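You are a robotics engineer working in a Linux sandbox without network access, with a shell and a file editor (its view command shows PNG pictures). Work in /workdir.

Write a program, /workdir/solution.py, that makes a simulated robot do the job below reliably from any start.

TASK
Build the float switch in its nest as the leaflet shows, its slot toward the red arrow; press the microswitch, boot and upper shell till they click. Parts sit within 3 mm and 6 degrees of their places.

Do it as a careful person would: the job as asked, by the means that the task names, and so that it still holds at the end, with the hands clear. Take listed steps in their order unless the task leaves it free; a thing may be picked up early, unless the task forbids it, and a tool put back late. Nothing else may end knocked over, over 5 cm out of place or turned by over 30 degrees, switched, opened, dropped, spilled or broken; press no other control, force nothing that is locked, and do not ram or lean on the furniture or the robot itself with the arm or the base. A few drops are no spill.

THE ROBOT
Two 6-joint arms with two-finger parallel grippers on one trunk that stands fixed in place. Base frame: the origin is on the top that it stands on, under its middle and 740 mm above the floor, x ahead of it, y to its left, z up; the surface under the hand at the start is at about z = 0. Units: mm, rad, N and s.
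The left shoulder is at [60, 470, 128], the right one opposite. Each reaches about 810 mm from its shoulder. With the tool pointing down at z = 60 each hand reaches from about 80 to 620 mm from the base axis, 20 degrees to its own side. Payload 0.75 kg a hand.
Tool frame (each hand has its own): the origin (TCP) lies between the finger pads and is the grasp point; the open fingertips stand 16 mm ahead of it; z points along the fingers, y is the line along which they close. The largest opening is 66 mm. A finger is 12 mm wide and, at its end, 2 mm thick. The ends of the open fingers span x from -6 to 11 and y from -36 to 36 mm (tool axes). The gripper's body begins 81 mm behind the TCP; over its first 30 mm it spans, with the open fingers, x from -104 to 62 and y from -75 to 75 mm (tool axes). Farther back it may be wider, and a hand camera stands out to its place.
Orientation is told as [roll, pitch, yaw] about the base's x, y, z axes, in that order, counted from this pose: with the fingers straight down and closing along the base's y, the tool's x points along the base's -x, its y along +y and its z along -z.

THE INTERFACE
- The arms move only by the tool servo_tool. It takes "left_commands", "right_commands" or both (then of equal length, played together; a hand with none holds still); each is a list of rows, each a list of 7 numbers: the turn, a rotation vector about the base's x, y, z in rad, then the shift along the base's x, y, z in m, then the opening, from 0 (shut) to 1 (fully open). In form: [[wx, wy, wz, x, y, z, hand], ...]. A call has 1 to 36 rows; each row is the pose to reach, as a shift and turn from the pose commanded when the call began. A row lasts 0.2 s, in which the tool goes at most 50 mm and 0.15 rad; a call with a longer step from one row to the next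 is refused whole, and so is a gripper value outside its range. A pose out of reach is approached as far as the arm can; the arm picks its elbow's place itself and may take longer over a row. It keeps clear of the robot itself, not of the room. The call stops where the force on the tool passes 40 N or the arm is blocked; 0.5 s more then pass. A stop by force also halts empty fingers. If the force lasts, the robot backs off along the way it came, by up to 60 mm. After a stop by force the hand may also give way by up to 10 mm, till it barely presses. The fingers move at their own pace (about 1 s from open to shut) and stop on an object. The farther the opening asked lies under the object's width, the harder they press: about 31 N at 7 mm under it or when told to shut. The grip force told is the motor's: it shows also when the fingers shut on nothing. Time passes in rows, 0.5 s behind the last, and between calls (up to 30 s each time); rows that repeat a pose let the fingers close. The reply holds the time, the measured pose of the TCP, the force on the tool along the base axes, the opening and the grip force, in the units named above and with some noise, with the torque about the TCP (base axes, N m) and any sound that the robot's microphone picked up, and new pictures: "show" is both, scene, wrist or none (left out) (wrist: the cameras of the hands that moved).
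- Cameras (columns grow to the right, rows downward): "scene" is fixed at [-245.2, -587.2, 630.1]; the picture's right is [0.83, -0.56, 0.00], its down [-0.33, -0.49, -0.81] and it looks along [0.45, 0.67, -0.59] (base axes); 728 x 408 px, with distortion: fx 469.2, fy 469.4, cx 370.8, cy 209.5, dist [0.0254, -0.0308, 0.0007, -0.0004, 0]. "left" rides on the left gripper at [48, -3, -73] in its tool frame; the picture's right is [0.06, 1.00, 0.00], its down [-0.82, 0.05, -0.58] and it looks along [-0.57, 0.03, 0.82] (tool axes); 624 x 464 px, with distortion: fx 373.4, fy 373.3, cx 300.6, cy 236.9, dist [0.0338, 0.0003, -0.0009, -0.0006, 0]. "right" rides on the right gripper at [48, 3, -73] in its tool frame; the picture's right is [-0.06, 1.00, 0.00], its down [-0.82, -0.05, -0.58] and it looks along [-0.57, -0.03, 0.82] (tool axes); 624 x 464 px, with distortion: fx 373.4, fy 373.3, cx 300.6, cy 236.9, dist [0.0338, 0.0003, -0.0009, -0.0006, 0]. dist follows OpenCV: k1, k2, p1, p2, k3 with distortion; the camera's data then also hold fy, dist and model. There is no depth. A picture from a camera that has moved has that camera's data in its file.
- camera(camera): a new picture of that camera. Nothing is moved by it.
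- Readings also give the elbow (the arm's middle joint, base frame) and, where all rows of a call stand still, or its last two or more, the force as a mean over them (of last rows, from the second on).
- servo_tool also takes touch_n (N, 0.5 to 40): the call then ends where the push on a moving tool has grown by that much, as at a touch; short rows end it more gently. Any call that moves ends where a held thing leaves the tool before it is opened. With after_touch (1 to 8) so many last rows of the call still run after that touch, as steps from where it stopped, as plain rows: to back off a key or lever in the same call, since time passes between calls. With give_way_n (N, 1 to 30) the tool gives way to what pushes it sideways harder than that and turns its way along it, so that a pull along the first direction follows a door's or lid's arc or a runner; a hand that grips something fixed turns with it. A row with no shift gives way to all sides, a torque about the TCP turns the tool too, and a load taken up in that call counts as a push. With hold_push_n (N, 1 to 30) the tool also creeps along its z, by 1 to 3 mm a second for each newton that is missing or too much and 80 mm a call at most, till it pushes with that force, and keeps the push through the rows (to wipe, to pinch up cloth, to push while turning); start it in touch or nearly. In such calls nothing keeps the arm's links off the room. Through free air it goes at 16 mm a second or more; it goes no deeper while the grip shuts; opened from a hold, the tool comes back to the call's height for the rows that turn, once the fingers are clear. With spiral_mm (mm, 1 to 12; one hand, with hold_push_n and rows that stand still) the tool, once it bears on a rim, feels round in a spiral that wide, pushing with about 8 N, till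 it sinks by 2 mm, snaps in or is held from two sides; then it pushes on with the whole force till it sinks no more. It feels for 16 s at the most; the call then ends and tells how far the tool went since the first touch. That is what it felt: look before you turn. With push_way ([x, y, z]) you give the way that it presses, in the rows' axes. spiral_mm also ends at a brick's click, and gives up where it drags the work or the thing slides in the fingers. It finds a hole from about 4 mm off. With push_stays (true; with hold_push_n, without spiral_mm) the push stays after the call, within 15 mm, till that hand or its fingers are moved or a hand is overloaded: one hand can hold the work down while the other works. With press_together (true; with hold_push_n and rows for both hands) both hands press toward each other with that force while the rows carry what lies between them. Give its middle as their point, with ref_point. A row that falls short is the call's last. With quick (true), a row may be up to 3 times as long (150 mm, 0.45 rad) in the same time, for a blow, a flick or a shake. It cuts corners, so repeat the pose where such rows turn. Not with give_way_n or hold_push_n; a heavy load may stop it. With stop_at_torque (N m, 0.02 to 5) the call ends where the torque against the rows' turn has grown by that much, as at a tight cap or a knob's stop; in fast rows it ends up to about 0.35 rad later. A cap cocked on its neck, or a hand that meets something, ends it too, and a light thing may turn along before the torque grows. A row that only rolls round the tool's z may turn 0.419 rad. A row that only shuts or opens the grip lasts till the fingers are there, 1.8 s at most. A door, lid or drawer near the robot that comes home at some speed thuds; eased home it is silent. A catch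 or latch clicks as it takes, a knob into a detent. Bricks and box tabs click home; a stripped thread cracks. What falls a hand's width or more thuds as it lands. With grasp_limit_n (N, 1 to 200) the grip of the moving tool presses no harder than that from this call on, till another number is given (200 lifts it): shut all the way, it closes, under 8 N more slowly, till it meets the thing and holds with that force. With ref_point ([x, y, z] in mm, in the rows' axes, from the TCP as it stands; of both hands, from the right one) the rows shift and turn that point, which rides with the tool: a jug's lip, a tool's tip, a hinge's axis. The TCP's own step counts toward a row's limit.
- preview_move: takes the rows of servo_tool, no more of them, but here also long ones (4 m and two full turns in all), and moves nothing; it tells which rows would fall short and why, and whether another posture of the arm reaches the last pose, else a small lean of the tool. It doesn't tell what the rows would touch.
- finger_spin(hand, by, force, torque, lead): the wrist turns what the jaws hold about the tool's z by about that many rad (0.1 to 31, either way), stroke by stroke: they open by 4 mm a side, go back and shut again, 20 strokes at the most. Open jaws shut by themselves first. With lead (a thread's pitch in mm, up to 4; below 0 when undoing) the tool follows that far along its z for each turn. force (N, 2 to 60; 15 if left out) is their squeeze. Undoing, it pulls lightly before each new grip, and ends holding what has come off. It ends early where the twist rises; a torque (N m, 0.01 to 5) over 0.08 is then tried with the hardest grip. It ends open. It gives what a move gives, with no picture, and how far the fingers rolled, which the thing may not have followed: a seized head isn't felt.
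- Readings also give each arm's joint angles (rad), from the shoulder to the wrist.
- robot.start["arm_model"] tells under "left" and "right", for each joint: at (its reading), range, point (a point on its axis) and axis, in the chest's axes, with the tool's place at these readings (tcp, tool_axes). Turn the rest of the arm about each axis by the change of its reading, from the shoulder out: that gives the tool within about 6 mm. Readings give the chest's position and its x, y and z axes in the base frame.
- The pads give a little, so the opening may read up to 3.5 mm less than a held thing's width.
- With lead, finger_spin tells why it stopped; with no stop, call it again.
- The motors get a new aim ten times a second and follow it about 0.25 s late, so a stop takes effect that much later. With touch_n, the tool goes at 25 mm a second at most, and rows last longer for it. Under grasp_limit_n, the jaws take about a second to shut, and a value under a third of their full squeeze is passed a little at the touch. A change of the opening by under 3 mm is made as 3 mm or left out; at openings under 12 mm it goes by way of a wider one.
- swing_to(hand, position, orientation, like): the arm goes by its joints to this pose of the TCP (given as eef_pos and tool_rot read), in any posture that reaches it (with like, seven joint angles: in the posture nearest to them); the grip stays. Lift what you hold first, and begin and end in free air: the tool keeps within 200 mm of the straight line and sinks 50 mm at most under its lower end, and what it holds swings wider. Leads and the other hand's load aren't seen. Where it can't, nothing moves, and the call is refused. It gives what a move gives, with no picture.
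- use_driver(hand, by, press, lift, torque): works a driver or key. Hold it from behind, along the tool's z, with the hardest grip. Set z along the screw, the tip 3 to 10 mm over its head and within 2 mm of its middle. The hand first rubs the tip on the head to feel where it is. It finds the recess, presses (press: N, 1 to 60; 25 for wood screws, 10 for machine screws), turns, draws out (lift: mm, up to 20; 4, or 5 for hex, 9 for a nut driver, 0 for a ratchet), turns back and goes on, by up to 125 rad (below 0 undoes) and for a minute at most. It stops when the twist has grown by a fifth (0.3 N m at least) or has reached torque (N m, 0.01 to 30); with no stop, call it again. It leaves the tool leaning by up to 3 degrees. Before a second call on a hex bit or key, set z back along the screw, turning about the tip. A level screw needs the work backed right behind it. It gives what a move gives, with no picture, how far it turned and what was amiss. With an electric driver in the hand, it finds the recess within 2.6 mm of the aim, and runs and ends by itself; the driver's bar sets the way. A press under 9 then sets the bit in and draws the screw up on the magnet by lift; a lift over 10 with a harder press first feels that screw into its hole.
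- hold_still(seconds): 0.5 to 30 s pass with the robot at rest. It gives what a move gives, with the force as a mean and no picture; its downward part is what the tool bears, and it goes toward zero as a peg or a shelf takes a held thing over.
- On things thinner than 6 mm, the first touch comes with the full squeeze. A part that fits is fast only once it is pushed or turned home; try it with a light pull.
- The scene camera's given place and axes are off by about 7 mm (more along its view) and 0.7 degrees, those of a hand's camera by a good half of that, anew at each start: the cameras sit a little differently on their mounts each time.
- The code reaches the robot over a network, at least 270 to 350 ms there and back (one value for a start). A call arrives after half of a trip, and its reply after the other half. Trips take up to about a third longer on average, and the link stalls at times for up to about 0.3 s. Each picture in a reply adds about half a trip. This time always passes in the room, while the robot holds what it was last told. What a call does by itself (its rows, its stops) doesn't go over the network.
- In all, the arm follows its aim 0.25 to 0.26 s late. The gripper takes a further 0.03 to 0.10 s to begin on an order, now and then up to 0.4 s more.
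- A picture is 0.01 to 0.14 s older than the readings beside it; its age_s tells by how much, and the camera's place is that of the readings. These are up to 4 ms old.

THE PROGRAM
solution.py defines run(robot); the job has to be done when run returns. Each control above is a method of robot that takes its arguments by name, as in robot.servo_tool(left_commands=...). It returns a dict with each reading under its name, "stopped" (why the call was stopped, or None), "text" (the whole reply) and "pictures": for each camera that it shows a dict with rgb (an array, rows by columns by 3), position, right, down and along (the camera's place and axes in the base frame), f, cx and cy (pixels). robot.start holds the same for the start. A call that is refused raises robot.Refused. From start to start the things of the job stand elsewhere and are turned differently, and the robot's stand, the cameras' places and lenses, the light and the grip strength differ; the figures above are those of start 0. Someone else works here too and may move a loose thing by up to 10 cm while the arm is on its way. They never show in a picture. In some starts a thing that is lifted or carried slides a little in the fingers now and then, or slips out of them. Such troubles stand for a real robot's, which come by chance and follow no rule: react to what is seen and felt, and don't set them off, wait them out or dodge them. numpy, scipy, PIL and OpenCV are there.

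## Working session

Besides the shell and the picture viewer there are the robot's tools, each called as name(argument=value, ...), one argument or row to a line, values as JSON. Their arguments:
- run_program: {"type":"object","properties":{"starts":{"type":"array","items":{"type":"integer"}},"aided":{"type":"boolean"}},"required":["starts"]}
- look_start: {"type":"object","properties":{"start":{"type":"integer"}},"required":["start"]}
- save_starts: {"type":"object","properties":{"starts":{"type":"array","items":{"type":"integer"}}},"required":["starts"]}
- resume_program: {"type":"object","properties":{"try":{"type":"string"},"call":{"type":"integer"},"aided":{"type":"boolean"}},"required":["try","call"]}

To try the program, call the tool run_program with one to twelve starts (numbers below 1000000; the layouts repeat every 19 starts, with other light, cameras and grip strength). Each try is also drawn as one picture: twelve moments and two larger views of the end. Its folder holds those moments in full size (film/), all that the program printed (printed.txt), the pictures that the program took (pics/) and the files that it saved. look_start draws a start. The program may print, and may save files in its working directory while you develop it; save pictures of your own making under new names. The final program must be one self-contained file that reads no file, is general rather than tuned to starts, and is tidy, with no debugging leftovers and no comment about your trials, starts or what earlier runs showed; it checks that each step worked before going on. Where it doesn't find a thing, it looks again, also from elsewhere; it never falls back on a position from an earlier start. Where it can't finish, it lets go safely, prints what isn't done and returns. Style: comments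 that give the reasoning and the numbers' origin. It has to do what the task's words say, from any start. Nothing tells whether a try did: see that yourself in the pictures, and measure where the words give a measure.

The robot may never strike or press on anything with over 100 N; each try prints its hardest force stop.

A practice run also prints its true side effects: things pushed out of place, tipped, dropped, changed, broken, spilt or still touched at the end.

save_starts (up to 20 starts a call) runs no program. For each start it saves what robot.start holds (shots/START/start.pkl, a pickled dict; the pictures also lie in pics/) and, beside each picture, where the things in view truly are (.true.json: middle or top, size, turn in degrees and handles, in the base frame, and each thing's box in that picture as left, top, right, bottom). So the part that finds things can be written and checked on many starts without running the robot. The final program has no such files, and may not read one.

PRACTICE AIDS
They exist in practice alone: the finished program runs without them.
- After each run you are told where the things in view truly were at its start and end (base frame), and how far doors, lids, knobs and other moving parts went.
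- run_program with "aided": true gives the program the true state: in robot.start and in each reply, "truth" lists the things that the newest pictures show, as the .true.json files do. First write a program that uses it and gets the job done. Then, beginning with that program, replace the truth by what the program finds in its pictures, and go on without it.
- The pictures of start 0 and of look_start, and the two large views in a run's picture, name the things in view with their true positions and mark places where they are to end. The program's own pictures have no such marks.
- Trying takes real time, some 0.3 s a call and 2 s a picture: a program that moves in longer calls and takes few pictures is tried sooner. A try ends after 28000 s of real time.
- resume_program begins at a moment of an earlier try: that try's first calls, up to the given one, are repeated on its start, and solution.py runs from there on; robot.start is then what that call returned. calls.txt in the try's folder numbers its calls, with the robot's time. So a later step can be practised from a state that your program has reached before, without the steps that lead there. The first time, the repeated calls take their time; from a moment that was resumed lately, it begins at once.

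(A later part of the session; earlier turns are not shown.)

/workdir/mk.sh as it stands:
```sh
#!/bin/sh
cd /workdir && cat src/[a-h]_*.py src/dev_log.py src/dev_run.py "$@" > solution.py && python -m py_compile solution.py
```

```bash
cd /workdir && cat src/h_job.py
```

```text
# ---------------------------------------------------------------- the job

class Job:
    def __init__(self, robot):
        self.hands = [Hand(robot, side) for side in ('left', 'right')]
        self.bench, self.asides = Bench(self.hands), cycle([0, 50, -40])
        for hand in self.hands:
            hand.bench = self.bench

    def survey(self):
        """Pictures of the whole table, each hand of its half, and each time from other places than the last."""
        views, aside = [], next(self.asides)
        for hand in self.hands:
            self.make_way(hand)
            hand.aimed_opening = FULL_OPENING
            for y, pitches in ((260, (-8, 4, 16, 28)), (100, (33, 21, 9, -3))):
                for pitch in pitches:
                    station = hand.station(y + aside, pitch + aside / 10)
                    if hand.solve(station) is not None:
                        hand.travel(station)
                        views.append(View(hand))
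            hand.park()
        return views

    def calibrate(self):
        """Each camera sees its own fingers, and then the nest from many sides: that tells how the arm's readings are off."""
        bench = self.bench
        for hand in self.hands:
            hand.swing(hand.solve(hand.station(360)))
        for hand in self.hands:
            for opening in (30, FULL_OPENING):
                hand.jaws(opening, look=True)
                bench.scene.sight_fingers(View(hand))
                bench.scene.solve()
        mark('survey')
        views = []
        for _ in range(3):
            views += self.survey()
            bench.find_leaflet(views)
            bench.find_nest(views)
            if NEST in bench.things:
                break
        else:
            raise GiveUp('the nest is not to be seen')
        bench.find_leaflet(views)
        mark('nest')
        for hand in self.hands:
            for yaw, roll, pitch, distance in ((0, 0, 0, 230), (50, 0, 20, 200), (100, 15, 0, 200), (100, 0, 0, 170),
                                               (0, 0, -20, 200), (-50, 0, 0, 170)):
                turns = [tool_turn(-hand.sign * np.radians(yaw), np.radians([-hand.sign * (roll + more), pitch])) for more in (0, 10, 20, 30)]
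                view = hand.view_from(bench.things[NEST].pose[:3, 3], distance, turns)
                if view and bench.sight_nest(view):
                    views.append(view)
            hand.park()
        bench.find_leaflet(views)
        bench.find_parts(views, ORDER)
        bench.scene.lasting = len(bench.scene.sightings)

    def look_down(self, T, distance, yaw):
        """A view of a place from above, by the hand on its side or else by the other; None if neither gets there."""
        for hand in sorted(self.hands, key=lambda hand: -hand.sign * T[1, 3]):
            self.make_way(hand)
            hand.aimed_opening = FULL_OPENING
            view = hand.view_from(T[:3, 3] * [1, 1, 0], distance, [tool_turn(-hand.sign * yaw, np.radians([-hand.sign * roll, pitch]))
                                                                  for roll in (0, 15, 30) for pitch in (0, 15, 30, -15)])
            if view:
                return view
        return None

    def take_stock(self, part):
        """Look at a part where it was last, from more sides till it is found, and at what a mishap may have moved beside it."""
        bench = self.bench
        for distance, yaw in ((180, 0), (290, 0), (180, 1.3)):
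            if part not in bench.things:
                bench.note(part, bench.last_seen[part])
            view = self.look_down(bench.things[part].pose, distance, yaw)
            if view and bench.in_view(view, NEST):
                bench.sight(view, NEST, 6, 0.7)
            # It may have dropped straight into its place.
            due = view and part is self.left_to_do()[0] and not part.clicks and apart(bench.things[part].pose, bench.home(part), 0) < 30
            if due and bench.in_place(view, part, 0.68):
                bench.count_as_built(part)
                break
            if view and bench.locate(view, part, 9):
                view.arm.take_in(view)
                break
            bench.lose(part)
        for other in ORDER if view else ():
            if other is part or other not in bench.things or not bench.in_view(view, other):
                continue
            if other not in bench.built:
                if not bench.locate(view, other, 3):
                    bench.lose(other)
            elif other in (WEIGHT, CAGE, BALL) and not bench.in_place(view, other):
                bench.built.remove(other)
                bench.lose(other)

    def find(self, part):
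        """Look for a part: round where it was last, then over the whole table."""
        bench = self.bench
        if part in bench.things or part in bench.last_seen:
            self.take_stock(part)
        if part not in bench.things:
            bench.find_parts(self.survey(), ORDER, fallen=True)
        if part not in bench.things:
            raise Trouble(f'the {part.name} is not to be seen')

    def make_way(self, hand):
        for other in self.hands:
            if other is not hand:
                other.park()

    def check_ball(self):
        """Pressing the other parts home may have set the ball rolling: see to it before the upper shell hides it."""
        move = Planner(self.bench, self.hands, BALL).touch_ball()
        if move:
            mark('check ball')
            self.make_way(move.arm)
            move.arm.centre_ball(move)

    def shift(self, part, clear_away):
        """One move of a part, into the nest or on the way there."""
        move = Planner(self.bench, self.hands, part).plan(clear_away)
        if not move:
            raise Trouble(f'no hand can take the {part.name}')
        if part is UPPER and move.into_nest and not self.bench.lies_on(part, self.bench.things[part].pose):
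            self.check_ball()
        hand = move.arm
        trace('MOVE', part.name, hand.side, 'into nest' if move.into_nest else move.goal[:3, 3], 'tilt', round(np.degrees(np.arccos(min(1, -(self.bench.things[part].pose @ move.grip)[2, 2])))), 'cost', round(move.cost, 1), 'at', self.bench.things[part].pose[:3, 3])
        self.make_way(hand)
        self.bench.failures.append(move)
        mark('pick ' + part.name)
        if not move.width:
            hand.drag(move)
        elif move.into_nest:
            hand.pick(move)
            mark('in ' + part.name)
            hand.set_in()
        else:
            hand.pick(move)
            mark('put ' + part.name)
            hand.put_down(move.goal)
        self.bench.failures.pop()

    def left_to_do(self):
        return [part for part in ORDER if part not in self.bench.built]

    def build(self):
        """Take the parts in the leaflet's order, first clearing away any later one that lies in the nest or the lower shell."""
        bench, tries, troubled = self.bench, dict.fromkeys(ORDER, 0), None
        while self.left_to_do():
            due, *later = self.left_to_do()
            in_the_way = [other for other in later if other in bench.things and bench.lies_on(other, bench.things[other].pose)]
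            part = troubled or (in_the_way + [due])[0]
            tries[part] += 1
            if tries[part] > 20:
                raise GiveUp(f'the {part.name} would not go in')
            try:
                if troubled or part not in bench.things:
                    mark('find ' + part.name)
                    for hand in self.hands:
                        hand.recover()
                    if part not in bench.built:
                        self.find(part)
                    troubled = None
                else:
                    self.shift(part, part is not due)
            except Trouble as trouble:
                print(f'Trying again: {trouble}.')
                trace('TROUBLE', trouble)
                troubled = None if isinstance(trouble, Moved) else part

    def wind_up(self):
        """Put down what a hand still holds and take both hands away."""
        for hand in self.hands:
            try:
                hand.recover()
                hand.park()
            except (Trouble, GiveUp) as trouble:
                print(f'Not tidied up: {trouble}.')


def run(robot):
    job = Job(robot)
    try:
        job.calibrate()
        job.build()
        print('The float switch is built.')
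    except (Trouble, GiveUp) as reason:
        print(f"Not done, as {reason}. Still to go in: {', '.join(part.name for part in job.left_to_do())}.")
    job.wind_up()
```

```bash
cd /workdir && ./mk.sh && cp solution.py tmp/solution_021.py && cp -r src tmp/src_021
```

```text
(no output)
```

run_program(
  starts=[35,36,37,38,39,40,41,42,43,44,45,46],
  aided=true,
)

```text
start 35: the program ran to its end; ended at 581 s after 181 calls; force stops 0; side effects: none; picture: runs/021_start35/film.png
truly, at the start (base frame, mm): lower float shell middle [250.0, 221.0, 8.0], turned -29.0 degrees; ballast weight middle [276.0, 306.0, 12.0], turned -81.0 degrees; ball cage middle [197.0, 18.0, 11.0], turned 86.0 degrees; steel ball middle [292.0, 197.0, 22.0], turned 171.0 degrees; microswitch middle [311.0, -116.0, 6.0], turned -88.0 degrees; cable boot middle [297.0, -308.0, 11.0], turned -102.0 degrees; upper float shell middle [202.0, -93.0, 16.0], turned 150.0 degrees; float switch leaflet middle [453.0, 147.0, 133.0], turned -91.0 degrees
truly, at the end (base frame, mm): lower float shell middle [290.0, 20.0, 16.0], turned -90.0 degrees; ballast weight middle [290.0, 59.0, 24.0], turned 90.0 degrees; ball cage middle [290.0, 27.0, 23.0], turned 90.0 degrees; steel ball middle [289.0, 28.0, 25.0], turned 97.0 degrees; microswitch middle [290.0, -2.0, 22.0], turned -90.0 degrees; cable boot middle [290.0, -30.0, 23.0], turned -90.0 degrees; upper float shell middle [290.0, 20.0, 33.0], turned -90.0 degrees; float switch leaflet middle [453.0, 147.0, 133.0], turned -91.0 degrees
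The float switch is built.
 181 END cpu 141 clock 581.0 pics 111

start 36: the program ran to its end; ended at 857 s after 265 calls; force stops 0; side effects: none; picture: runs/021_start36/film.png
truly, at the start (base frame, mm): lower float shell middle [213.0, 216.0, 8.0], turned 12.0 degrees; ballast weight middle [89.0, 114.0, 12.0], turned 152.0 degrees; ball cage middle [303.0, -188.0, 11.0], turned -96.0 degrees; steel ball middle [51.0, 239.0, 10.0], turned -28.0 degrees; microswitch middle [366.0, 88.0, 6.0], turned -5.0 degrees; cable boot middle [403.0, -308.0, 11.0], turned 135.0 degrees; upper float shell middle [147.0, -100.0, 16.0], turned -48.0 degrees; float switch leaflet middle [544.0, -7.0, 133.0], turned -102.0 degrees
truly, at the end (base frame, mm): lower float shell middle [241.0, 20.0, 16.0], turned -90.0 degrees; ballast weight middle [241.0, 60.0, 24.0], turned -90.0 degrees; ball cage middle [241.0, 27.0, 23.0], turned -90.0 degrees; steel ball middle [241.0, 29.0, 25.0], turned -151.0 degrees; microswitch middle [240.0, -2.0, 22.0], turned -90.0 degrees; cable boot middle [240.0, -30.0, 23.0], turned -90.0 degrees; upper float shell middle [241.0, 20.0, 33.0], turned -90.0 degrees
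Trying again: the left arm stopped short: stopped in row 13 (left hand): the held thing left the tool; the commanded pose is now the measured one.
Trying again: the left arm stopped short: stopped in row 10 (left hand): the held thing left the tool; the commanded pose is now the measured one.
Trying again: the left arm stopped short: stopped in row 7 (left hand): the held thing left the tool; the commanded pose is now the measured one.
The float switch is built.
 265 END cpu 237 clock 856.8 pics 161

start 37: the program ran to its end; ended at 646 s after 193 calls; force stops 0; side effects: none; picture: runs/021_start37/film.png
truly, at the start (base frame, mm): lower float shell middle [219.0, 170.0, 8.0], turned -172.0 degrees; ballast weight middle [404.0, 231.0, 12.0], turned -7.0 degrees; ball cage middle [197.0, 0.0, 11.0], turned 178.0 degrees; steel ball middle [240.0, 102.0, 10.0], turned -131.0 degrees; microswitch middle [407.0, 23.0, 6.0], turned -178.0 degrees; cable boot middle [254.0, -131.0, 11.0], turned 170.0 degrees; upper float shell middle [168.0, -97.0, 16.0], turned -69.0 degrees; float switch leaflet middle [565.0, 43.0, 133.0], turned -90.0 degrees
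truly, at the end (base frame, mm): lower float shell middle [290.0, -29.0, 16.0], turned -90.0 degrees; ballast weight middle [290.0, 10.0, 24.0], turned 90.0 degrees; ball cage middle [289.0, -23.0, 23.0], turned 90.0 degrees; steel ball middle [289.0, -24.0, 25.0], turned 137.0 degrees; microswitch middle [290.0, -52.0, 22.0], turned -90.0 degrees; cable boot middle [290.0, -79.0, 23.0], turned -90.0 degrees; upper float shell middle [290.0, -29.0, 33.0], turned -90.0 degrees
The float switch is built.
 193 END cpu 133 clock 646.0 pics 115

start 38: the program ran to its end; ended at 653 s after 207 calls; force stops 0; side effects: none; picture: runs/021_start38/film.png
truly, at the start (base frame, mm): lower float shell middle [295.0, 298.0, 8.0], turned 148.0 degrees; ballast weight middle [144.0, 75.0, 12.0], turned -133.0 degrees; ball cage middle [314.0, 195.0, 11.0], turned 143.0 degrees; steel ball middle [375.0, 87.0, 10.0], turned 2.0 degrees; microswitch middle [116.0, -96.0, 6.0], turned -163.0 degrees; cable boot middle [152.0, -3.0, 11.0], turned -58.0 degrees; upper float shell middle [128.0, -251.0, 16.0], turned -153.0 degrees; float switch leaflet middle [545.0, 31.0, 133.0], turned -92.0 degrees
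truly, at the end (base frame, mm): lower float shell middle [240.0, 21.0, 16.0], turned -90.0 degrees; ballast weight middle [240.0, 59.0, 24.0], turned 90.0 degrees; ball cage middle [240.0, 28.0, 23.0], turned 90.0 degrees; steel ball middle [239.0, 27.0, 25.0], turned 92.0 degrees; microswitch middle [240.0, -2.0, 22.0], turned -90.0 degrees; cable boot middle [240.0, -29.0, 23.0], turned -90.0 degrees; upper float shell middle [240.0, 21.0, 33.0], turned -90.0 degrees
The float switch is built.
 207 END cpu 112 clock 652.5 pics 122

start 39: the program ran to its end; ended at 649 s after 203 calls; force stops 0; side effects: none; picture: runs/021_start39/film.png
truly, at the start (base frame, mm): lower float shell middle [175.0, 84.0, 8.0], turned 126.0 degrees; ballast weight middle [378.0, -30.0, 12.0], turned -66.0 degrees; ball cage middle [406.0, -93.0, 11.0], turned -73.0 degrees; steel ball middle [271.0, 194.0, 10.0], turned -48.0 degrees; microswitch middle [331.0, -82.0, 6.0], turned -173.0 degrees; cable boot middle [385.0, -174.0, 11.0], turned -142.0 degrees; upper float shell middle [187.0, -126.0, 16.0], turned 168.0 degrees; float switch leaflet middle [551.0, 114.0, 133.0], turned -87.0 degrees
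truly, at the end (base frame, mm): lower float shell middle [290.0, 20.0, 16.0], turned -90.0 degrees; ballast weight middle [289.0, 59.0, 24.0], turned 90.0 degrees; ball cage middle [289.0, 27.0, 23.0], turned 90.0 degrees; steel ball middle [290.0, 29.0, 25.0], turned -141.0 degrees; microswitch middle [290.0, -2.0, 22.0], turned -90.0 degrees; cable boot middle [290.0, -30.0, 23.0], turned -90.0 degrees; upper float shell middle [290.0, 20.0, 33.0], turned -90.0 degrees; float switch leaflet middle [551.0, 114.0, 133.0], turned -87.0 degrees
The float switch is built.
 203 END cpu 147 clock 649.1 pics 118

start 40: the program ran to its end; ended at 639 s after 192 calls; force stops 0; side effects: none; picture: runs/021_start40/film.png
truly, at the start (base frame, mm): lower float shell middle [163.0, 131.0, 8.0], turned 163.0 degrees; ballast weight middle [331.0, 133.0, 12.0], turned 69.0 degrees; ball cage middle [384.0, -2.0, 11.0], turned 170.0 degrees; steel ball middle [387.0, 108.0, 10.0], turned 152.0 degrees; microswitch middle [203.0, -174.0, 6.0], turned -58.0 degrees; cable boot middle [334.0, -78.0, 11.0], turned 28.0 degrees; upper float shell middle [151.0, -15.0, 16.0], turned 141.0 degrees; float switch leaflet middle [597.0, 36.0, 133.0], turned -97.0 degrees
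truly, at the end (base frame, mm): lower float shell middle [290.0, 20.0, 16.0], turned -90.0 degrees; ballast weight middle [290.0, 58.0, 24.0], turned -90.0 degrees; ball cage middle [290.0, 26.0, 23.0], turned 90.0 degrees; steel ball middle [290.0, 27.0, 25.0], turned 63.0 degrees; microswitch middle [290.0, -3.0, 22.0], turned -90.0 degrees; cable boot middle [290.0, -30.0, 23.0], turned -90.0 degrees; upper float shell middle [290.0, 20.0, 33.0], turned -90.0 degrees
The float switch is built.
 192 END cpu 148 clock 638.5 pics 115

start 41: the program ran to its end; ended at 671 s after 210 calls; force stops 0; side effects: none; picture: runs/021_start41/film.png
truly, at the start (base frame, mm): lower float shell middle [186.0, 217.0, 8.0], turned -5.0 degrees; ballast weight middle [343.0, 218.0, 12.0], turned 102.0 degrees; ball cage middle [292.0, -98.0, 11.0], turned -76.0 degrees; steel ball middle [390.0, 95.0, 10.0], turned 155.0 degrees; microswitch middle [201.0, -254.0, 6.0], turned -25.0 degrees; cable boot middle [161.0, 110.0, 11.0], turned -155.0 degrees; upper float shell middle [129.0, -140.0, 16.0], turned 23.0 degrees; float switch leaflet middle [555.0, 128.0, 133.0], turned -91.0 degrees
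truly, at the end (base frame, mm): lower float shell middle [290.0, 70.0, 16.0], turned -90.0 degrees; ballast weight middle [290.0, 109.0, 24.0], turned 90.0 degrees; ball cage middle [291.0, 77.0, 23.0], turned 90.0 degrees; steel ball middle [291.0, 77.0, 25.0], turned -115.0 degrees; microswitch middle [291.0, 48.0, 22.0], turned -90.0 degrees; cable boot middle [291.0, 20.0, 23.0], turned -90.0 degrees; upper float shell middle [290.0, 70.0, 33.0], turned -90.0 degrees; float switch leaflet middle [555.0, 128.0, 133.0], turned -91.0 degrees
The float switch is built.
 210 END cpu 132 clock 670.9 pics 122

start 42: the program ran to its end; ended at 889 s after 261 calls; force stops 0; side effects: none; picture: runs/021_start42/film.png
truly, at the start (base frame, mm): lower float shell middle [123.0, 303.0, 8.0], turned 132.0 degrees; ballast weight middle [159.0, 69.0, 12.0], turned -96.0 degrees; ball cage middle [101.0, 14.0, 11.0], turned -25.0 degrees; steel ball middle [112.0, 119.0, 10.0], turned -90.0 degrees; microswitch middle [297.0, 172.0, 6.0], turned -12.0 degrees; cable boot middle [305.0, -72.0, 11.0], turned 11.0 degrees; upper float shell middle [136.0, -179.0, 16.0], turned -126.0 degrees; float switch leaflet middle [463.0, 142.0, 133.0], turned -94.0 degrees
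truly, at the end (base frame, mm): lower float shell middle [240.0, 70.0, 16.0], turned -90.0 degrees; ballast weight middle [239.0, 109.0, 24.0], turned -90.0 degrees; ball cage middle [240.0, 77.0, 23.0], turned 90.0 degrees; steel ball middle [239.0, 76.0, 25.0], turned -1.0 degrees; microswitch middle [240.0, 48.0, 22.0], turned -90.0 degrees; cable boot middle [240.0, 20.0, 23.0], turned -90.0 degrees; upper float shell middle [240.0, 70.0, 33.0], turned -90.0 degrees; float switch leaflet middle [463.0, 142.0, 133.0], turned -94.0 degrees
Trying again: the cage is not to be seen where it was.
Trying again: the cage lies elsewhere than was thought.
Trying again: the cage lies elsewhere than was thought.
Trying again: the cage lies elsewhere than was thought.
Trying again: the cage lies elsewhere than was thought.
The float switch is built.
 261 END cpu 145 clock 889.0 pics 147

start 43: the program ran to its end; ended at 566 s after 179 calls; force stops 0; side effects: none; picture: runs/021_start43/film.png
truly, at the start (base frame, mm): lower float shell middle [295.0, 279.0, 8.0], turned -170.0 degrees; ballast weight middle [374.0, 136.0, 12.0], turned -28.0 degrees; ball cage middle [214.0, 91.0, 11.0], turned -31.0 degrees; steel ball middle [386.0, 7.0, 10.0], turned -131.0 degrees; microswitch middle [338.0, -135.0, 6.0], turned 36.0 degrees; cable boot middle [159.0, -56.0, 11.0], turned -161.0 degrees; upper float shell middle [310.0, -263.0, 16.0], turned -174.0 degrees; float switch leaflet middle [588.0, -107.0, 133.0], turned -78.0 degrees
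truly, at the end (base frame, mm): lower float shell middle [290.0, -29.0, 16.0], turned -90.0 degrees; ballast weight middle [290.0, 10.0, 24.0], turned -90.0 degrees; ball cage middle [290.0, -22.0, 23.0], turned -90.0 degrees; steel ball middle [290.0, -23.0, 25.0], turned -40.0 degrees; microswitch middle [290.0, -52.0, 22.0], turned -90.0 degrees; cable boot middle [290.0, -79.0, 23.0], turned -90.0 degrees; upper float shell middle [290.0, -29.0, 33.0], turned -90.0 degrees
Trying again: the microswitch lies elsewhere than was thought.
The float switch is built.
 179 END cpu 125 clock 566.3 pics 120

start 44: the program ran to its end; ended at 627 s after 191 calls; force stops 0; side effects: none; picture: runs/021_start44/film.png
truly, at the start (base frame, mm): lower float shell middle [348.0, 206.0, 8.0], turned -123.0 degrees; ballast weight middle [305.0, 331.0, 12.0], turned -49.0 degrees; ball cage middle [363.0, 34.0, 11.0], turned -113.0 degrees; steel ball middle [64.0, 123.0, 10.0], turned 35.0 degrees; microswitch middle [101.0, -39.0, 6.0], turned -109.0 degrees; cable boot middle [384.0, -25.0, 11.0], turned -14.0 degrees; upper float shell middle [265.0, -179.0, 16.0], turned -170.0 degrees; float switch leaflet middle [535.0, 4.0, 133.0], turned -87.0 degrees
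truly, at the end (base frame, mm): lower float shell middle [240.0, 70.0, 16.0], turned -90.0 degrees; ballast weight middle [240.0, 109.0, 24.0], turned -90.0 degrees; ball cage middle [240.0, 77.0, 23.0], turned -90.0 degrees; steel ball middle [240.0, 77.0, 25.0], turned -54.0 degrees; microswitch middle [240.0, 48.0, 22.0], turned -90.0 degrees; cable boot middle [240.0, 20.0, 23.0], turned -90.0 degrees; upper float shell middle [240.0, 70.0, 33.0], turned -90.0 degrees
The float switch is built.
 191 END cpu 143 clock 627.2 pics 115

start 45: the program ran to its end; ended at 833 s after 269 calls; force stops 0; side effects: none; picture: runs/021_start45/film.png
truly, at the start (base frame, mm): lower float shell middle [290.0, 196.0, 8.0], turned -32.0 degrees; ballast weight middle [133.0, 75.0, 12.0], turned 165.0 degrees; ball cage middle [398.0, -122.0, 11.0], turned 40.0 degrees; steel ball middle [172.0, 18.0, 10.0], turned 2.0 degrees; microswitch middle [309.0, -178.0, 6.0], turned 96.0 degrees; cable boot middle [341.0, -285.0, 11.0], turned -140.0 degrees; upper float shell middle [120.0, -162.0, 16.0], turned 43.0 degrees; float switch leaflet middle [572.0, -145.0, 133.0], turned -85.0 degrees
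truly, at the end (base frame, mm): lower float shell middle [290.0, -80.0, 16.0], turned -90.0 degrees; ballast weight middle [290.0, -41.0, 24.0], turned -90.0 degrees; ball cage middle [290.0, -74.0, 23.0], turned 90.0 degrees; steel ball middle [290.0, -74.0, 25.0], turned 93.0 degrees; microswitch middle [290.0, -103.0, 22.0], turned -89.0 degrees; cable boot middle [290.0, -130.0, 23.0], turned -90.0 degrees; upper float shell middle [290.0, -80.0, 33.0], turned -90.0 degrees; float switch leaflet middle [572.0, -145.0, 133.0], turned -85.0 degrees
Trying again: something keeps the fingers from the microswitch.
Trying again: something keeps the fingers from the microswitch.
Trying again: something keeps the fingers from the microswitch.
Trying again: something keeps the fingers from the microswitch.
Trying again: something keeps the fingers from the microswitch.
The float switch is built.
 269 END cpu 145 clock 832.4 pics 158

start 46: the program ran to its end; ended at 853 s after 259 calls; force stops 0; side effects: none; picture: runs/021_start46/film.png
truly, at the start (base frame, mm): lower float shell middle [42.0, 141.0, 8.0], turned 5.0 degrees; ballast weight middle [294.0, 206.0, 12.0], turned -115.0 degrees; ball cage middle [186.0, 86.0, 11.0], turned 4.0 degrees; steel ball middle [84.0, 14.0, 10.0], turned 72.0 degrees; microswitch middle [310.0, 66.0, 6.0], turned -160.0 degrees; cable boot middle [270.0, -236.0, 11.0], turned -159.0 degrees; upper float shell middle [120.0, -204.0, 16.0], turned 109.0 degrees; float switch leaflet middle [486.0, 42.0, 133.0], turned -78.0 degrees
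truly, at the end (base frame, mm): lower float shell middle [190.0, -30.0, 16.0], turned -90.0 degrees; ball cage middle [190.0, -23.0, 23.0], turned 90.0 degrees; steel ball middle [190.0, -23.0, 25.0], turned -48.0 degrees; microswitch middle [190.0, -53.0, 22.0], turned -90.0 degrees; cable boot middle [190.0, -80.0, 23.0], turned -90.0 degrees; upper float shell middle [190.0, -30.0, 33.0], turned -90.0 degrees; float switch leaflet middle [486.0, 42.0, 133.0], turned -78.0 degrees
Trying again: the cage lies elsewhere than was thought.
The float switch is built.
 259 END cpu 150 clock 852.9 pics 146
```

```bash
cd /workdir && cat rep.py ev.py tr.py dv.py st.py && python ev.py 021 && python ballpos.py 021
```

```text
# python rep.py 012 : summary of a run's traces
import sys,glob,re
for d in sorted(glob.glob(f'/workdir/runs/{sys.argv[1]}_*'),key=lambda d:int(d.split('start')[1])):
    try: t=open(d+'/trace.txt').read().split('\n')
    except Exception: print(d,'no trace'); continue
    print('==',d.split('/')[-1])
    for l in t:
        if re.search(sys.argv[2] if len(sys.argv)>2 else 'TROUBLE|SLID|circled|END|Error|instead',l): print(l[:150])
# perturbation events from an aided run: jumps of loose things, slides in the hand
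from dv import *
for d in sorted(glob.glob(f'/workdir/runs/{sys.argv[1]}_*'),key=lambda d:int(d.split('start')[1])):
    L=load(d.split('/')[-1],False); last={}; rel={}; tag={}; out=[]
    for e in L:
        o=e['o']
        if not o: continue
        if o.get('stopped'): out.append(f"{e['i']} t{o['clock']:.0f} [{e['tag']}] STOP {o['stopped'][:70]}")
        if o.get('heard') and o['heard']!='snap': out.append(f"{e['i']} [{e['tag']}] heard {o['heard']}")
        if not o['pictures']: continue
        for p,a in truth(o).items():
            c=np.array(a['centre']); side=next((s for s in ('left','right') if o[s+'_grip_force']>5 and norm(c-o[s+'_eef_pos'])<45 and p.name in e['tag']),None)
            if side:
                r,pi,y=o[side+'_tool_rot']; T=pose(o[side+'_eef_pos'],turn([0,0,y])@turn([0,pi,0])@turn([r,0,0])@DOWN); q=apply(inv(T),c)
                if p in rel and abs(q-rel[p])[2]>3.5 and e['tag']==tag.get(p): out.append(f"{e['i']} t{o['clock']:.0f} [{e['tag']}] slide {p.name} {q-rel[p]} tilt {a['tilt']} open {o[side+'_opening']}")
                rel[p]=q; tag[p]=e['tag']; last.pop(p,None)
            else:
                if p in last and norm(c-last[p])>(4 if p is not BALL else 8): out.append(f"{e['i']} t{o['clock']:.0f} [{e['tag']}] moved {p.name} {last[p]} -> {c} tilt {a['tilt']}")
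                last[p]=c; rel.pop(p,None)
    print('==',d.split('/')[-1]); print('\n'.join(out))
import sys,glob
for l in open(glob.glob(f'/workdir/runs/{sys.argv[1]}_start{sys.argv[2]}')[0]+'/trace.txt'):
    if l[:4].strip().isdigit() and int(sys.argv[3])<=int(l[:4])<=int(sys.argv[4]) and (len(sys.argv)>5 or 'sight ' not in l): print(l.rstrip()[:135])
import sys,glob,os,pickle,time
from mont import mont,plot
def source(*names): return ''.join(open(f'/workdir/src/{n}.py').read() for n in names)
CORE=sorted(os.path.basename(f)[:-3] for f in glob.glob('/workdir/src/[a-h]_*.py'))
exec(compile(source(*CORE,'dev_log'),'core','exec'))
def files(d,L):
    fs={c:sorted(glob.glob(f'{d}/pics/*_{c}.png'),key=lambda f:int(os.path.basename(f).split('_')[0])) for c in ('left','right','scene')}
    for i,e in enumerate(L):
        e['i']=i
        for c,p in (e['o']['pictures'].items() if e['o'] else ()): p['file']=fs[c].pop(0)
def rd(f): return np.ascontiguousarray(cv2.imread(f)[:,:,::-1])
def load(run,pics=True):
    d=glob.glob(f'/workdir/runs/{run}')[0]; L=pickle.load(open(d+'/log.pkl','rb')); files(d,L)
    for e in L:
        for c,p in (e['o']['pictures'].items() if e['o'] and pics else ()): p['rgb']=rd(p['file'])
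    return L
def draw(pic,items,scale=3,box=None,pad=12):
    pts=[pic.project(apply(T,m.edges_seen(T)[0])) for m,T in items]
    if box is None:
        a=np.vstack(pts); box=np.r_[np.maximum(a.min(0)-pad,0),np.minimum(a.max(0)+pad,pic.size)].astype(int)
    box=np.array(box); im=cv2.resize(pic.rgb[box[1]:box[3],box[0]:box[2]],None,fx=scale,fy=scale,interpolation=cv2.INTER_CUBIC)
    for k,p in enumerate(pts):
        for u in (p-box[:2]+.5)*scale-.5: cv2.circle(im,tuple(int(v) for v in np.round(u*16)),int(5+3*scale),[(255,0,255),(0,90,255),(255,0,0)][k%3],-1,cv2.LINE_AA,4)
    return im
def label(im,t):
    im=np.ascontiguousarray(im).copy(); cv2.putText(im,str(t),(3,14),0,.5,(0,0,0),3); cv2.putText(im,str(t),(3,14),0,.5,(255,255,255),1); return im
def sheet(run,idx,cols=4,scale=.6,box=(0,0,624,330),path='tmp/a.png'):
    L=load(run,False); ims=[]
    for i in idx:
        for c,p in (L[i]['o']['pictures'].items() if L[i]['o'] else ()): ims.append(label(cv2.resize(rd(p['file'])[box[1]:box[3],box[0]:box[2]],None,fx=scale,fy=scale,interpolation=cv2.INTER_AREA if scale<1 else cv2.INTER_CUBIC),f"{i}{c[0]} {L[i]['tag']}"))
    mont(ims,cols,path)
class Start:
    def __init__(s,L): s.start=L[0]['o']
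# load a saved job state and make Views from logged pictures
from dv import *
class Loader(pickle.Unpickler):
    def persistent_load(s, k):
        return globals()[k[1]] if k[0] == 'class' else next(p for p in ORDER + [NEST, LEAFLET] if p.name == k[1]) if k[0] == 'part' else None
def state(run,call):
    fs=sorted(glob.glob(f'/workdir/runs/{run}/state_*.pkl'),key=lambda f:int(f.split('_')[-2]))
    f=[f for f in fs if int(f.split('_')[-2])<=call][-1]
    return Loader(open(f,'rb')).load()
def view_at(job,L,i):
    o=L[i]['o']; side=[c for c in o['pictures'] if c!='scene'][0]
    p=o['pictures'][side]; p['rgb']=rd(p['file'])
    h=next(h for h in job.hands if h.side==side); h.read(o); return View(h)
== 021_start35

== 021_start36
45 t180 [in lower shell] STOP stopped in row 13 (left hand): the held thing left the tool; the comma
85 t290 [in weight] STOP stopped in row 10 (left hand): the held thing left the tool; the comma
113 t404 [put weight] STOP stopped in row 7 (left hand): the held thing left the tool; the comman
== 021_start37

== 021_start38

== 021_start39

== 021_start40

== 021_start41

== 021_start42
95 t339 [pick cage] moved cage [214. -64.  11.] -> [123. -55.  11.] tilt 0
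== 021_start43
110 t370 [pick microswitch] moved microswitch [ 338. -135.    6.] -> [ 285. -191.    6.] tilt 90
== 021_start44

== 021_start45

== 021_start46
116 t408 [pick cage] moved cage [327. -28.  11.] -> [349.  50.  11.] tilt 0
021_start35 104in ball:2@9 105in ball:1@9 106in ball:2@10 107in ball:0@9 109in ball:0 142in micr:1
021_start36 170in ball:0@9 172in ball:-1 244check b:1 264in uppe:2
021_start37 98in ball:0@9 100in ball:0 147in micr:-1 166in boot:-2 174check b:-1
021_start38 105in ball:1@10 106in ball:0@11 108in ball:-1 181in boot:-2 189check b:-1
021_start39 110in ball:-1@9 112in ball:0 173in boot:-1 181check b:1 192in uppe:2
021_start40 98in ball:-1@11 100in ball:-1 145in micr:0 154in boot:-1 169check b:1
021_start41 114in ball:1@11 116in ball:1 168in boot:0
021_start42 161in ball:1@10 163in ball:1 205in micr:0 218in boot:1 220in boot:0 260in uppe:-1
021_start43 103in ball:1@11 104in ball:-3@8 105in ball:-1@10 107in ball:-1 148in boot:0 157in boot:-1
021_start44 107in ball:1@10 110in ball:1 155in micr:0
021_start45 124in ball:1@11 127in ball:1 232in boot:0
021_start46 171in ball:1@10 173in ball:1 236in boot:0
```

```bash
cd /workdir && grep -n -E "MOVE|TROUBLE|found|instead" runs/021_start42/trace.txt | head -60; echo; grep -n -E "MOVE|TROUBLE|found|instead" runs/021_start45/trace.txt | head -60; echo;  grep -n -E "MOVE|TROUBLE|found|instead|in place" runs/021_start46/trace.txt | head -60
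```

```text
17:  36   found weight 0.78 0.81 [153.2  70.9   0. ] [0. 0. 1.] [0.5] [('microswitch', (0.29))]
18:  36   found boot 0.75 0.9 [290.8 -69.1   0. ] [0. 0. 1.] [] []
19:  36   found microswitch 0.69 0.86 [281.  176.4   6.1] [-1.  0.  0.] [0.4] [('weight', (0.34))]
20:  36   found cage 0.64 0.73 [95.  16.3  0. ] [0. 0. 1.] [0.4] [('weight', (0.51))]
21:  36   found upper shell 0.62 0.96 [ 130.9 -174.5    0. ] [0. 0. 1.] [] [('lower shell', (0.1))]
22:  36   found lower shell 0.57 0.8 [117.2 305.7   0. ] [0. 0. 1.] [0.1] []
23:  36   found ball 0.85 [105.6 121.4   0. ]
24:  36 MOVE lower shell left into nest tilt 0 cost 4.1 at [116.5 305.9   0. ]
51:  51 MOVE weight left [210. 210.   0.] tilt 12 cost 8.8 at [153.7  71.8  -0.1]
65:  64 MOVE weight left into nest tilt 0 cost 0.0 at [209.6 210.3   0. ]
93:  78 MOVE cage right [210. -60.   0.] tilt 40 cost 14.0 at [96.3 16.8  0. ]
106:  92 MOVE cage left into nest tilt 0 cost 2.5 at [209.5 -58.1   0. ]
110:  95     instead None
111:  95 TROUBLE the cage is not to be seen where it was
113:  99     instead None
115: 100     instead None
118: 101     instead ((0.52), (0.77), array([ -0. ,  -0. ,   4.8, -91.5,   8.5,  -0. ]))
122: 101 MOVE cage right [210. -60.   0.] tilt 30 cost 13.0 at [119.1 -51.8   0. ]
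124: 102     instead ((0.6), (0.91), array([ 98.7,  -4.8, -72.6,  11.2,   8.1,  19.5]))
125: 102 TROUBLE the cage lies elsewhere than was thought
126: 102 MOVE cage right [237.3 -79.3  19.5] tilt 30 cost 18.6 at [131.5 -47.   19.5]
128: 104     instead ((0.53), (0.8), array([-97.1,   4.9,  66.3, -12.4,  -4.7, -19.5]))
129: 104 TROUBLE the cage lies elsewhere than was thought
130: 104 MOVE cage right [210. -60.   0.] tilt 30 cost 13.1 at [119.6 -52.   -0. ]
132: 106     instead ((0.58), (0.88), array([ -4.9, -97.1,  66.2,  10.7,   7.4,  19.5]))
133: 106 TROUBLE the cage lies elsewhere than was thought
134: 106 MOVE cage right [237.4 -79.3  19.5] tilt 30 cost 18.6 at [131.4 -47.6  19.5]
136: 108     instead ((0.54), (0.8), array([  5.2,  98.6, -72.1, -12.3,  -5. , -19.5]))
137: 108 TROUBLE the cage lies elsewhere than was thought
138: 108 MOVE cage right [210. -60.   0.] tilt 30 cost 13.1 at [119.6 -52.4  -0. ]
151: 121 MOVE cage left into nest tilt 0 cost 4.2 at [210.1 -59.   -0. ]
185: 141 MOVE ball left [180.  210.   -0.1] tilt 22 cost 7.9 at [105.6 121.4   0. ]
198: 153 MOVE ball left into nest tilt 0 cost 0.0 at [176. 206.   0.]
219: 163 MOVE microswitch left [204.6 201.6   6.1] tilt 0 cost 17.4 at [282.  176.8   6.1]
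232: 175 MOVE microswitch left [210. 210.   0.] tilt 40 cost 12.2 at [205.5 200.8   6.1]
245: 188 MOVE microswitch left into nest tilt 0 cost 0.0 at [211.1 208.4   0. ]
282: 205 MOVE boot right into nest tilt 0 cost 0.8 at [291.  -70.1  -0. ]
327: 227 MOVE upper shell right [ 210. -120.    0.] tilt 22 cost 11.5 at [ 131.7 -174.8   -0. ]
344: 241 MOVE upper shell right into nest tilt 0 cost 3.8 at [ 211.1 -119.2    0. ]

21:  38   found weight 0.82 0.86 [133.9  77.8   0. ] [0. 0. 1.] [0.5] [('microswitch', (0.37))]
22:  38   found cage 0.77 0.85 [ 402.8 -117.1    0. ] [0. 0. 1.] [0.7] [('weight', (0.53))]
23:  38   found boot 0.76 0.9 [ 356.  -273.9    0. ] [0. 0. 1.] [0.3] []
24:  38   found lower shell 0.66 0.83 [291.9 197.7   0. ] [0. 0. 1.] [0.1] []
25:  38   found microswitch 0.56 0.87 [ 315.6 -185.3    6.1] [-1.  0.  0.] [0.4] []
26:  38   found ball 0.92 [172.4  18.6   0. ]
27:  38 MOVE microswitch right [ 309.3 -243.7    6.1] tilt 0 cost 15.9 at [ 314.4 -185.1    6. ]
40:  50 MOVE lower shell left into nest tilt 0 cost 6.4 at [289.3 197.8   0. ]
82:  72 MOVE weight left [210.  90.   0.] tilt 22 cost 7.7 at [132.9  74.8  -0. ]
95:  84 MOVE weight left into nest tilt 0 cost 1.0 at [209.5  88.9   0. ]
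123:  99 MOVE cage right into nest tilt 0 cost 2.3 at [ 401.4 -118.5    0.1]
155: 115 MOVE ball right into nest tilt 0 cost 2.7 at [172.4  18.6   0. ]
181: 127 MOVE microswitch right [ 300. -240.    0.] tilt 40 cost 10.5 at [ 310.  -243.     6.1]
191: 134 TROUBLE something keeps the fingers from the microswitch
194: 137 MOVE microswitch right [ 300. -240.    0.] tilt 40 cost 12.5 at [ 309.  -242.8    6.1]
204: 144 TROUBLE something keeps the fingers from the microswitch
207: 147 MOVE microswitch right [ 300. -240.    0.] tilt 40 cost 14.5 at [ 309.1 -242.9    6.1]
217: 154 TROUBLE something keeps the fingers from the microswitch
220: 157 MOVE microswitch right [ 300. -240.    0.] tilt 40 cost 16.5 at [ 309.1 -243.2    6.1]
230: 164 TROUBLE something keeps the fingers from the microswitch
233: 167 MOVE microswitch right [ 300. -240.    0.] tilt 40 cost 18.5 at [ 309.1 -242.8    6.1]
243: 174 TROUBLE something keeps the fingers from the microswitch
246: 177 MOVE microswitch right [ 300. -240.    0.] tilt 40 cost 20.5 at [ 309.  -243.1    6.1]
261: 193 MOVE microswitch right into nest tilt 0 cost 0.0 at [ 299.8 -238.7    0. ]
301: 211 MOVE boot right into nest tilt 0 cost 0.0 at [ 354.  -275.5    0. ]
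344: 249   found upper shell 0.45 0.94 [ 128.6 -153.8    0. ] [0. 0. 1.] [] []
348: 250 MOVE upper shell right into nest tilt 0 cost 5.4 at [ 128.8 -153.4   -0. ]

17:  38   found cage 0.85 0.9 [191.2  83.5   0. ] [0. 0. 1.] [0.8] [('weight', (0.58))]
18:  38   found weight 0.84 0.88 [297.9 204.1   0. ] [0. 0. 1.] [0.6] [('microswitch', (0.39))]
19:  38   found microswitch 0.79 0.92 [315.7  73.8   6.1] [-1.  0.  0.] [0.4] [('weight', (0.25))]
20:  38   found boot 0.76 0.87 [ 285.6 -233.4    0. ] [0. 0. 1.] [] []
21:  38   found upper shell 0.71 0.96 [ 126.3 -206.7    0. ] [0. 0. 1.] [] [('microswitch', (0.13))]
22:  38   found lower shell 0.61 0.78 [ 48.3 137.9   0. ] [0. 0. 1.] [0.1] []
23:  38   found ball 0.86 [88.9 11.1  0. ]
24:  38 MOVE lower shell left [330. -90.   0.] tilt 40 cost 15.0 at [ 47.1 138.6  -0. ]
37:  51 MOVE lower shell right into nest tilt 0 cost 0.8 at [329.7 -90.3   0. ]
66:  69     in place lower shell 0.83 [-0.   0.  -0.1 -0.2 -0.7 -0.1]
67:  69 MOVE weight left [300.  -0.   0.] tilt 0 cost 7.5 at [298.  204.4   0. ]
80:  82 MOVE weight right into nest tilt 0 cost 1.7 at [300.6  -1.4   0. ]
82:  84     instead ((0.59), (0.63), array([-0. , -0. , -4.6,  0.1, -0.9, -0. ]))
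120: 100     in place weight 0.74 [-0.1  0.  -0.1  0.3 -0.3  0.2]
121: 100 MOVE cage left [330. -30.   0.] tilt 12 cost 11.3 at [191.1  84.6   0.1]
134: 114 MOVE cage right into nest tilt 0 cost 3.0 at [331.8 -29.2  -0. ]
136: 116     instead ((0.72), (0.83), array([  -0. ,   -0. , -173.7,   20.9,   78.2,    0. ]))
137: 116 TROUBLE the cage lies elsewhere than was thought
138: 116 MOVE cage left [330. -30.   0.] tilt 22 cost 7.8 at [353.1  48.6   0. ]
151: 130 MOVE cage right into nest tilt 0 cost 0.9 at [330.1 -30.7   0. ]
182: 147     in place cage 0.77 [-0.1 -0.  -0.   0.4  0.   0.2]
183: 147 MOVE ball right [300.  -30.   -0.1] tilt 30 cost 13.4 at [88.9 11.1  0. ]
198: 162 MOVE ball right into nest tilt 0 cost 1.0 at [300.  -29.6   0. ]
219: 173 MOVE microswitch left [296.8 -20.5   6.1] tilt 0 cost 16.6 at [316.2  73.8   6. ]
232: 186 MOVE microswitch right [300. -30.   0.] tilt 40 cost 12.0 at [296.5 -19.9   6.1]
245: 200 MOVE microswitch right into nest tilt 0 cost 0.1 at [299.5 -28.7   0. ]
284: 217 MOVE boot right into nest tilt 0 cost 0.0 at [ 285.2 -233.3   -0. ]
325: 237 MOVE upper shell right into nest tilt 0 cost 4.1 at [ 125.7 -205.5   -0. ]
```

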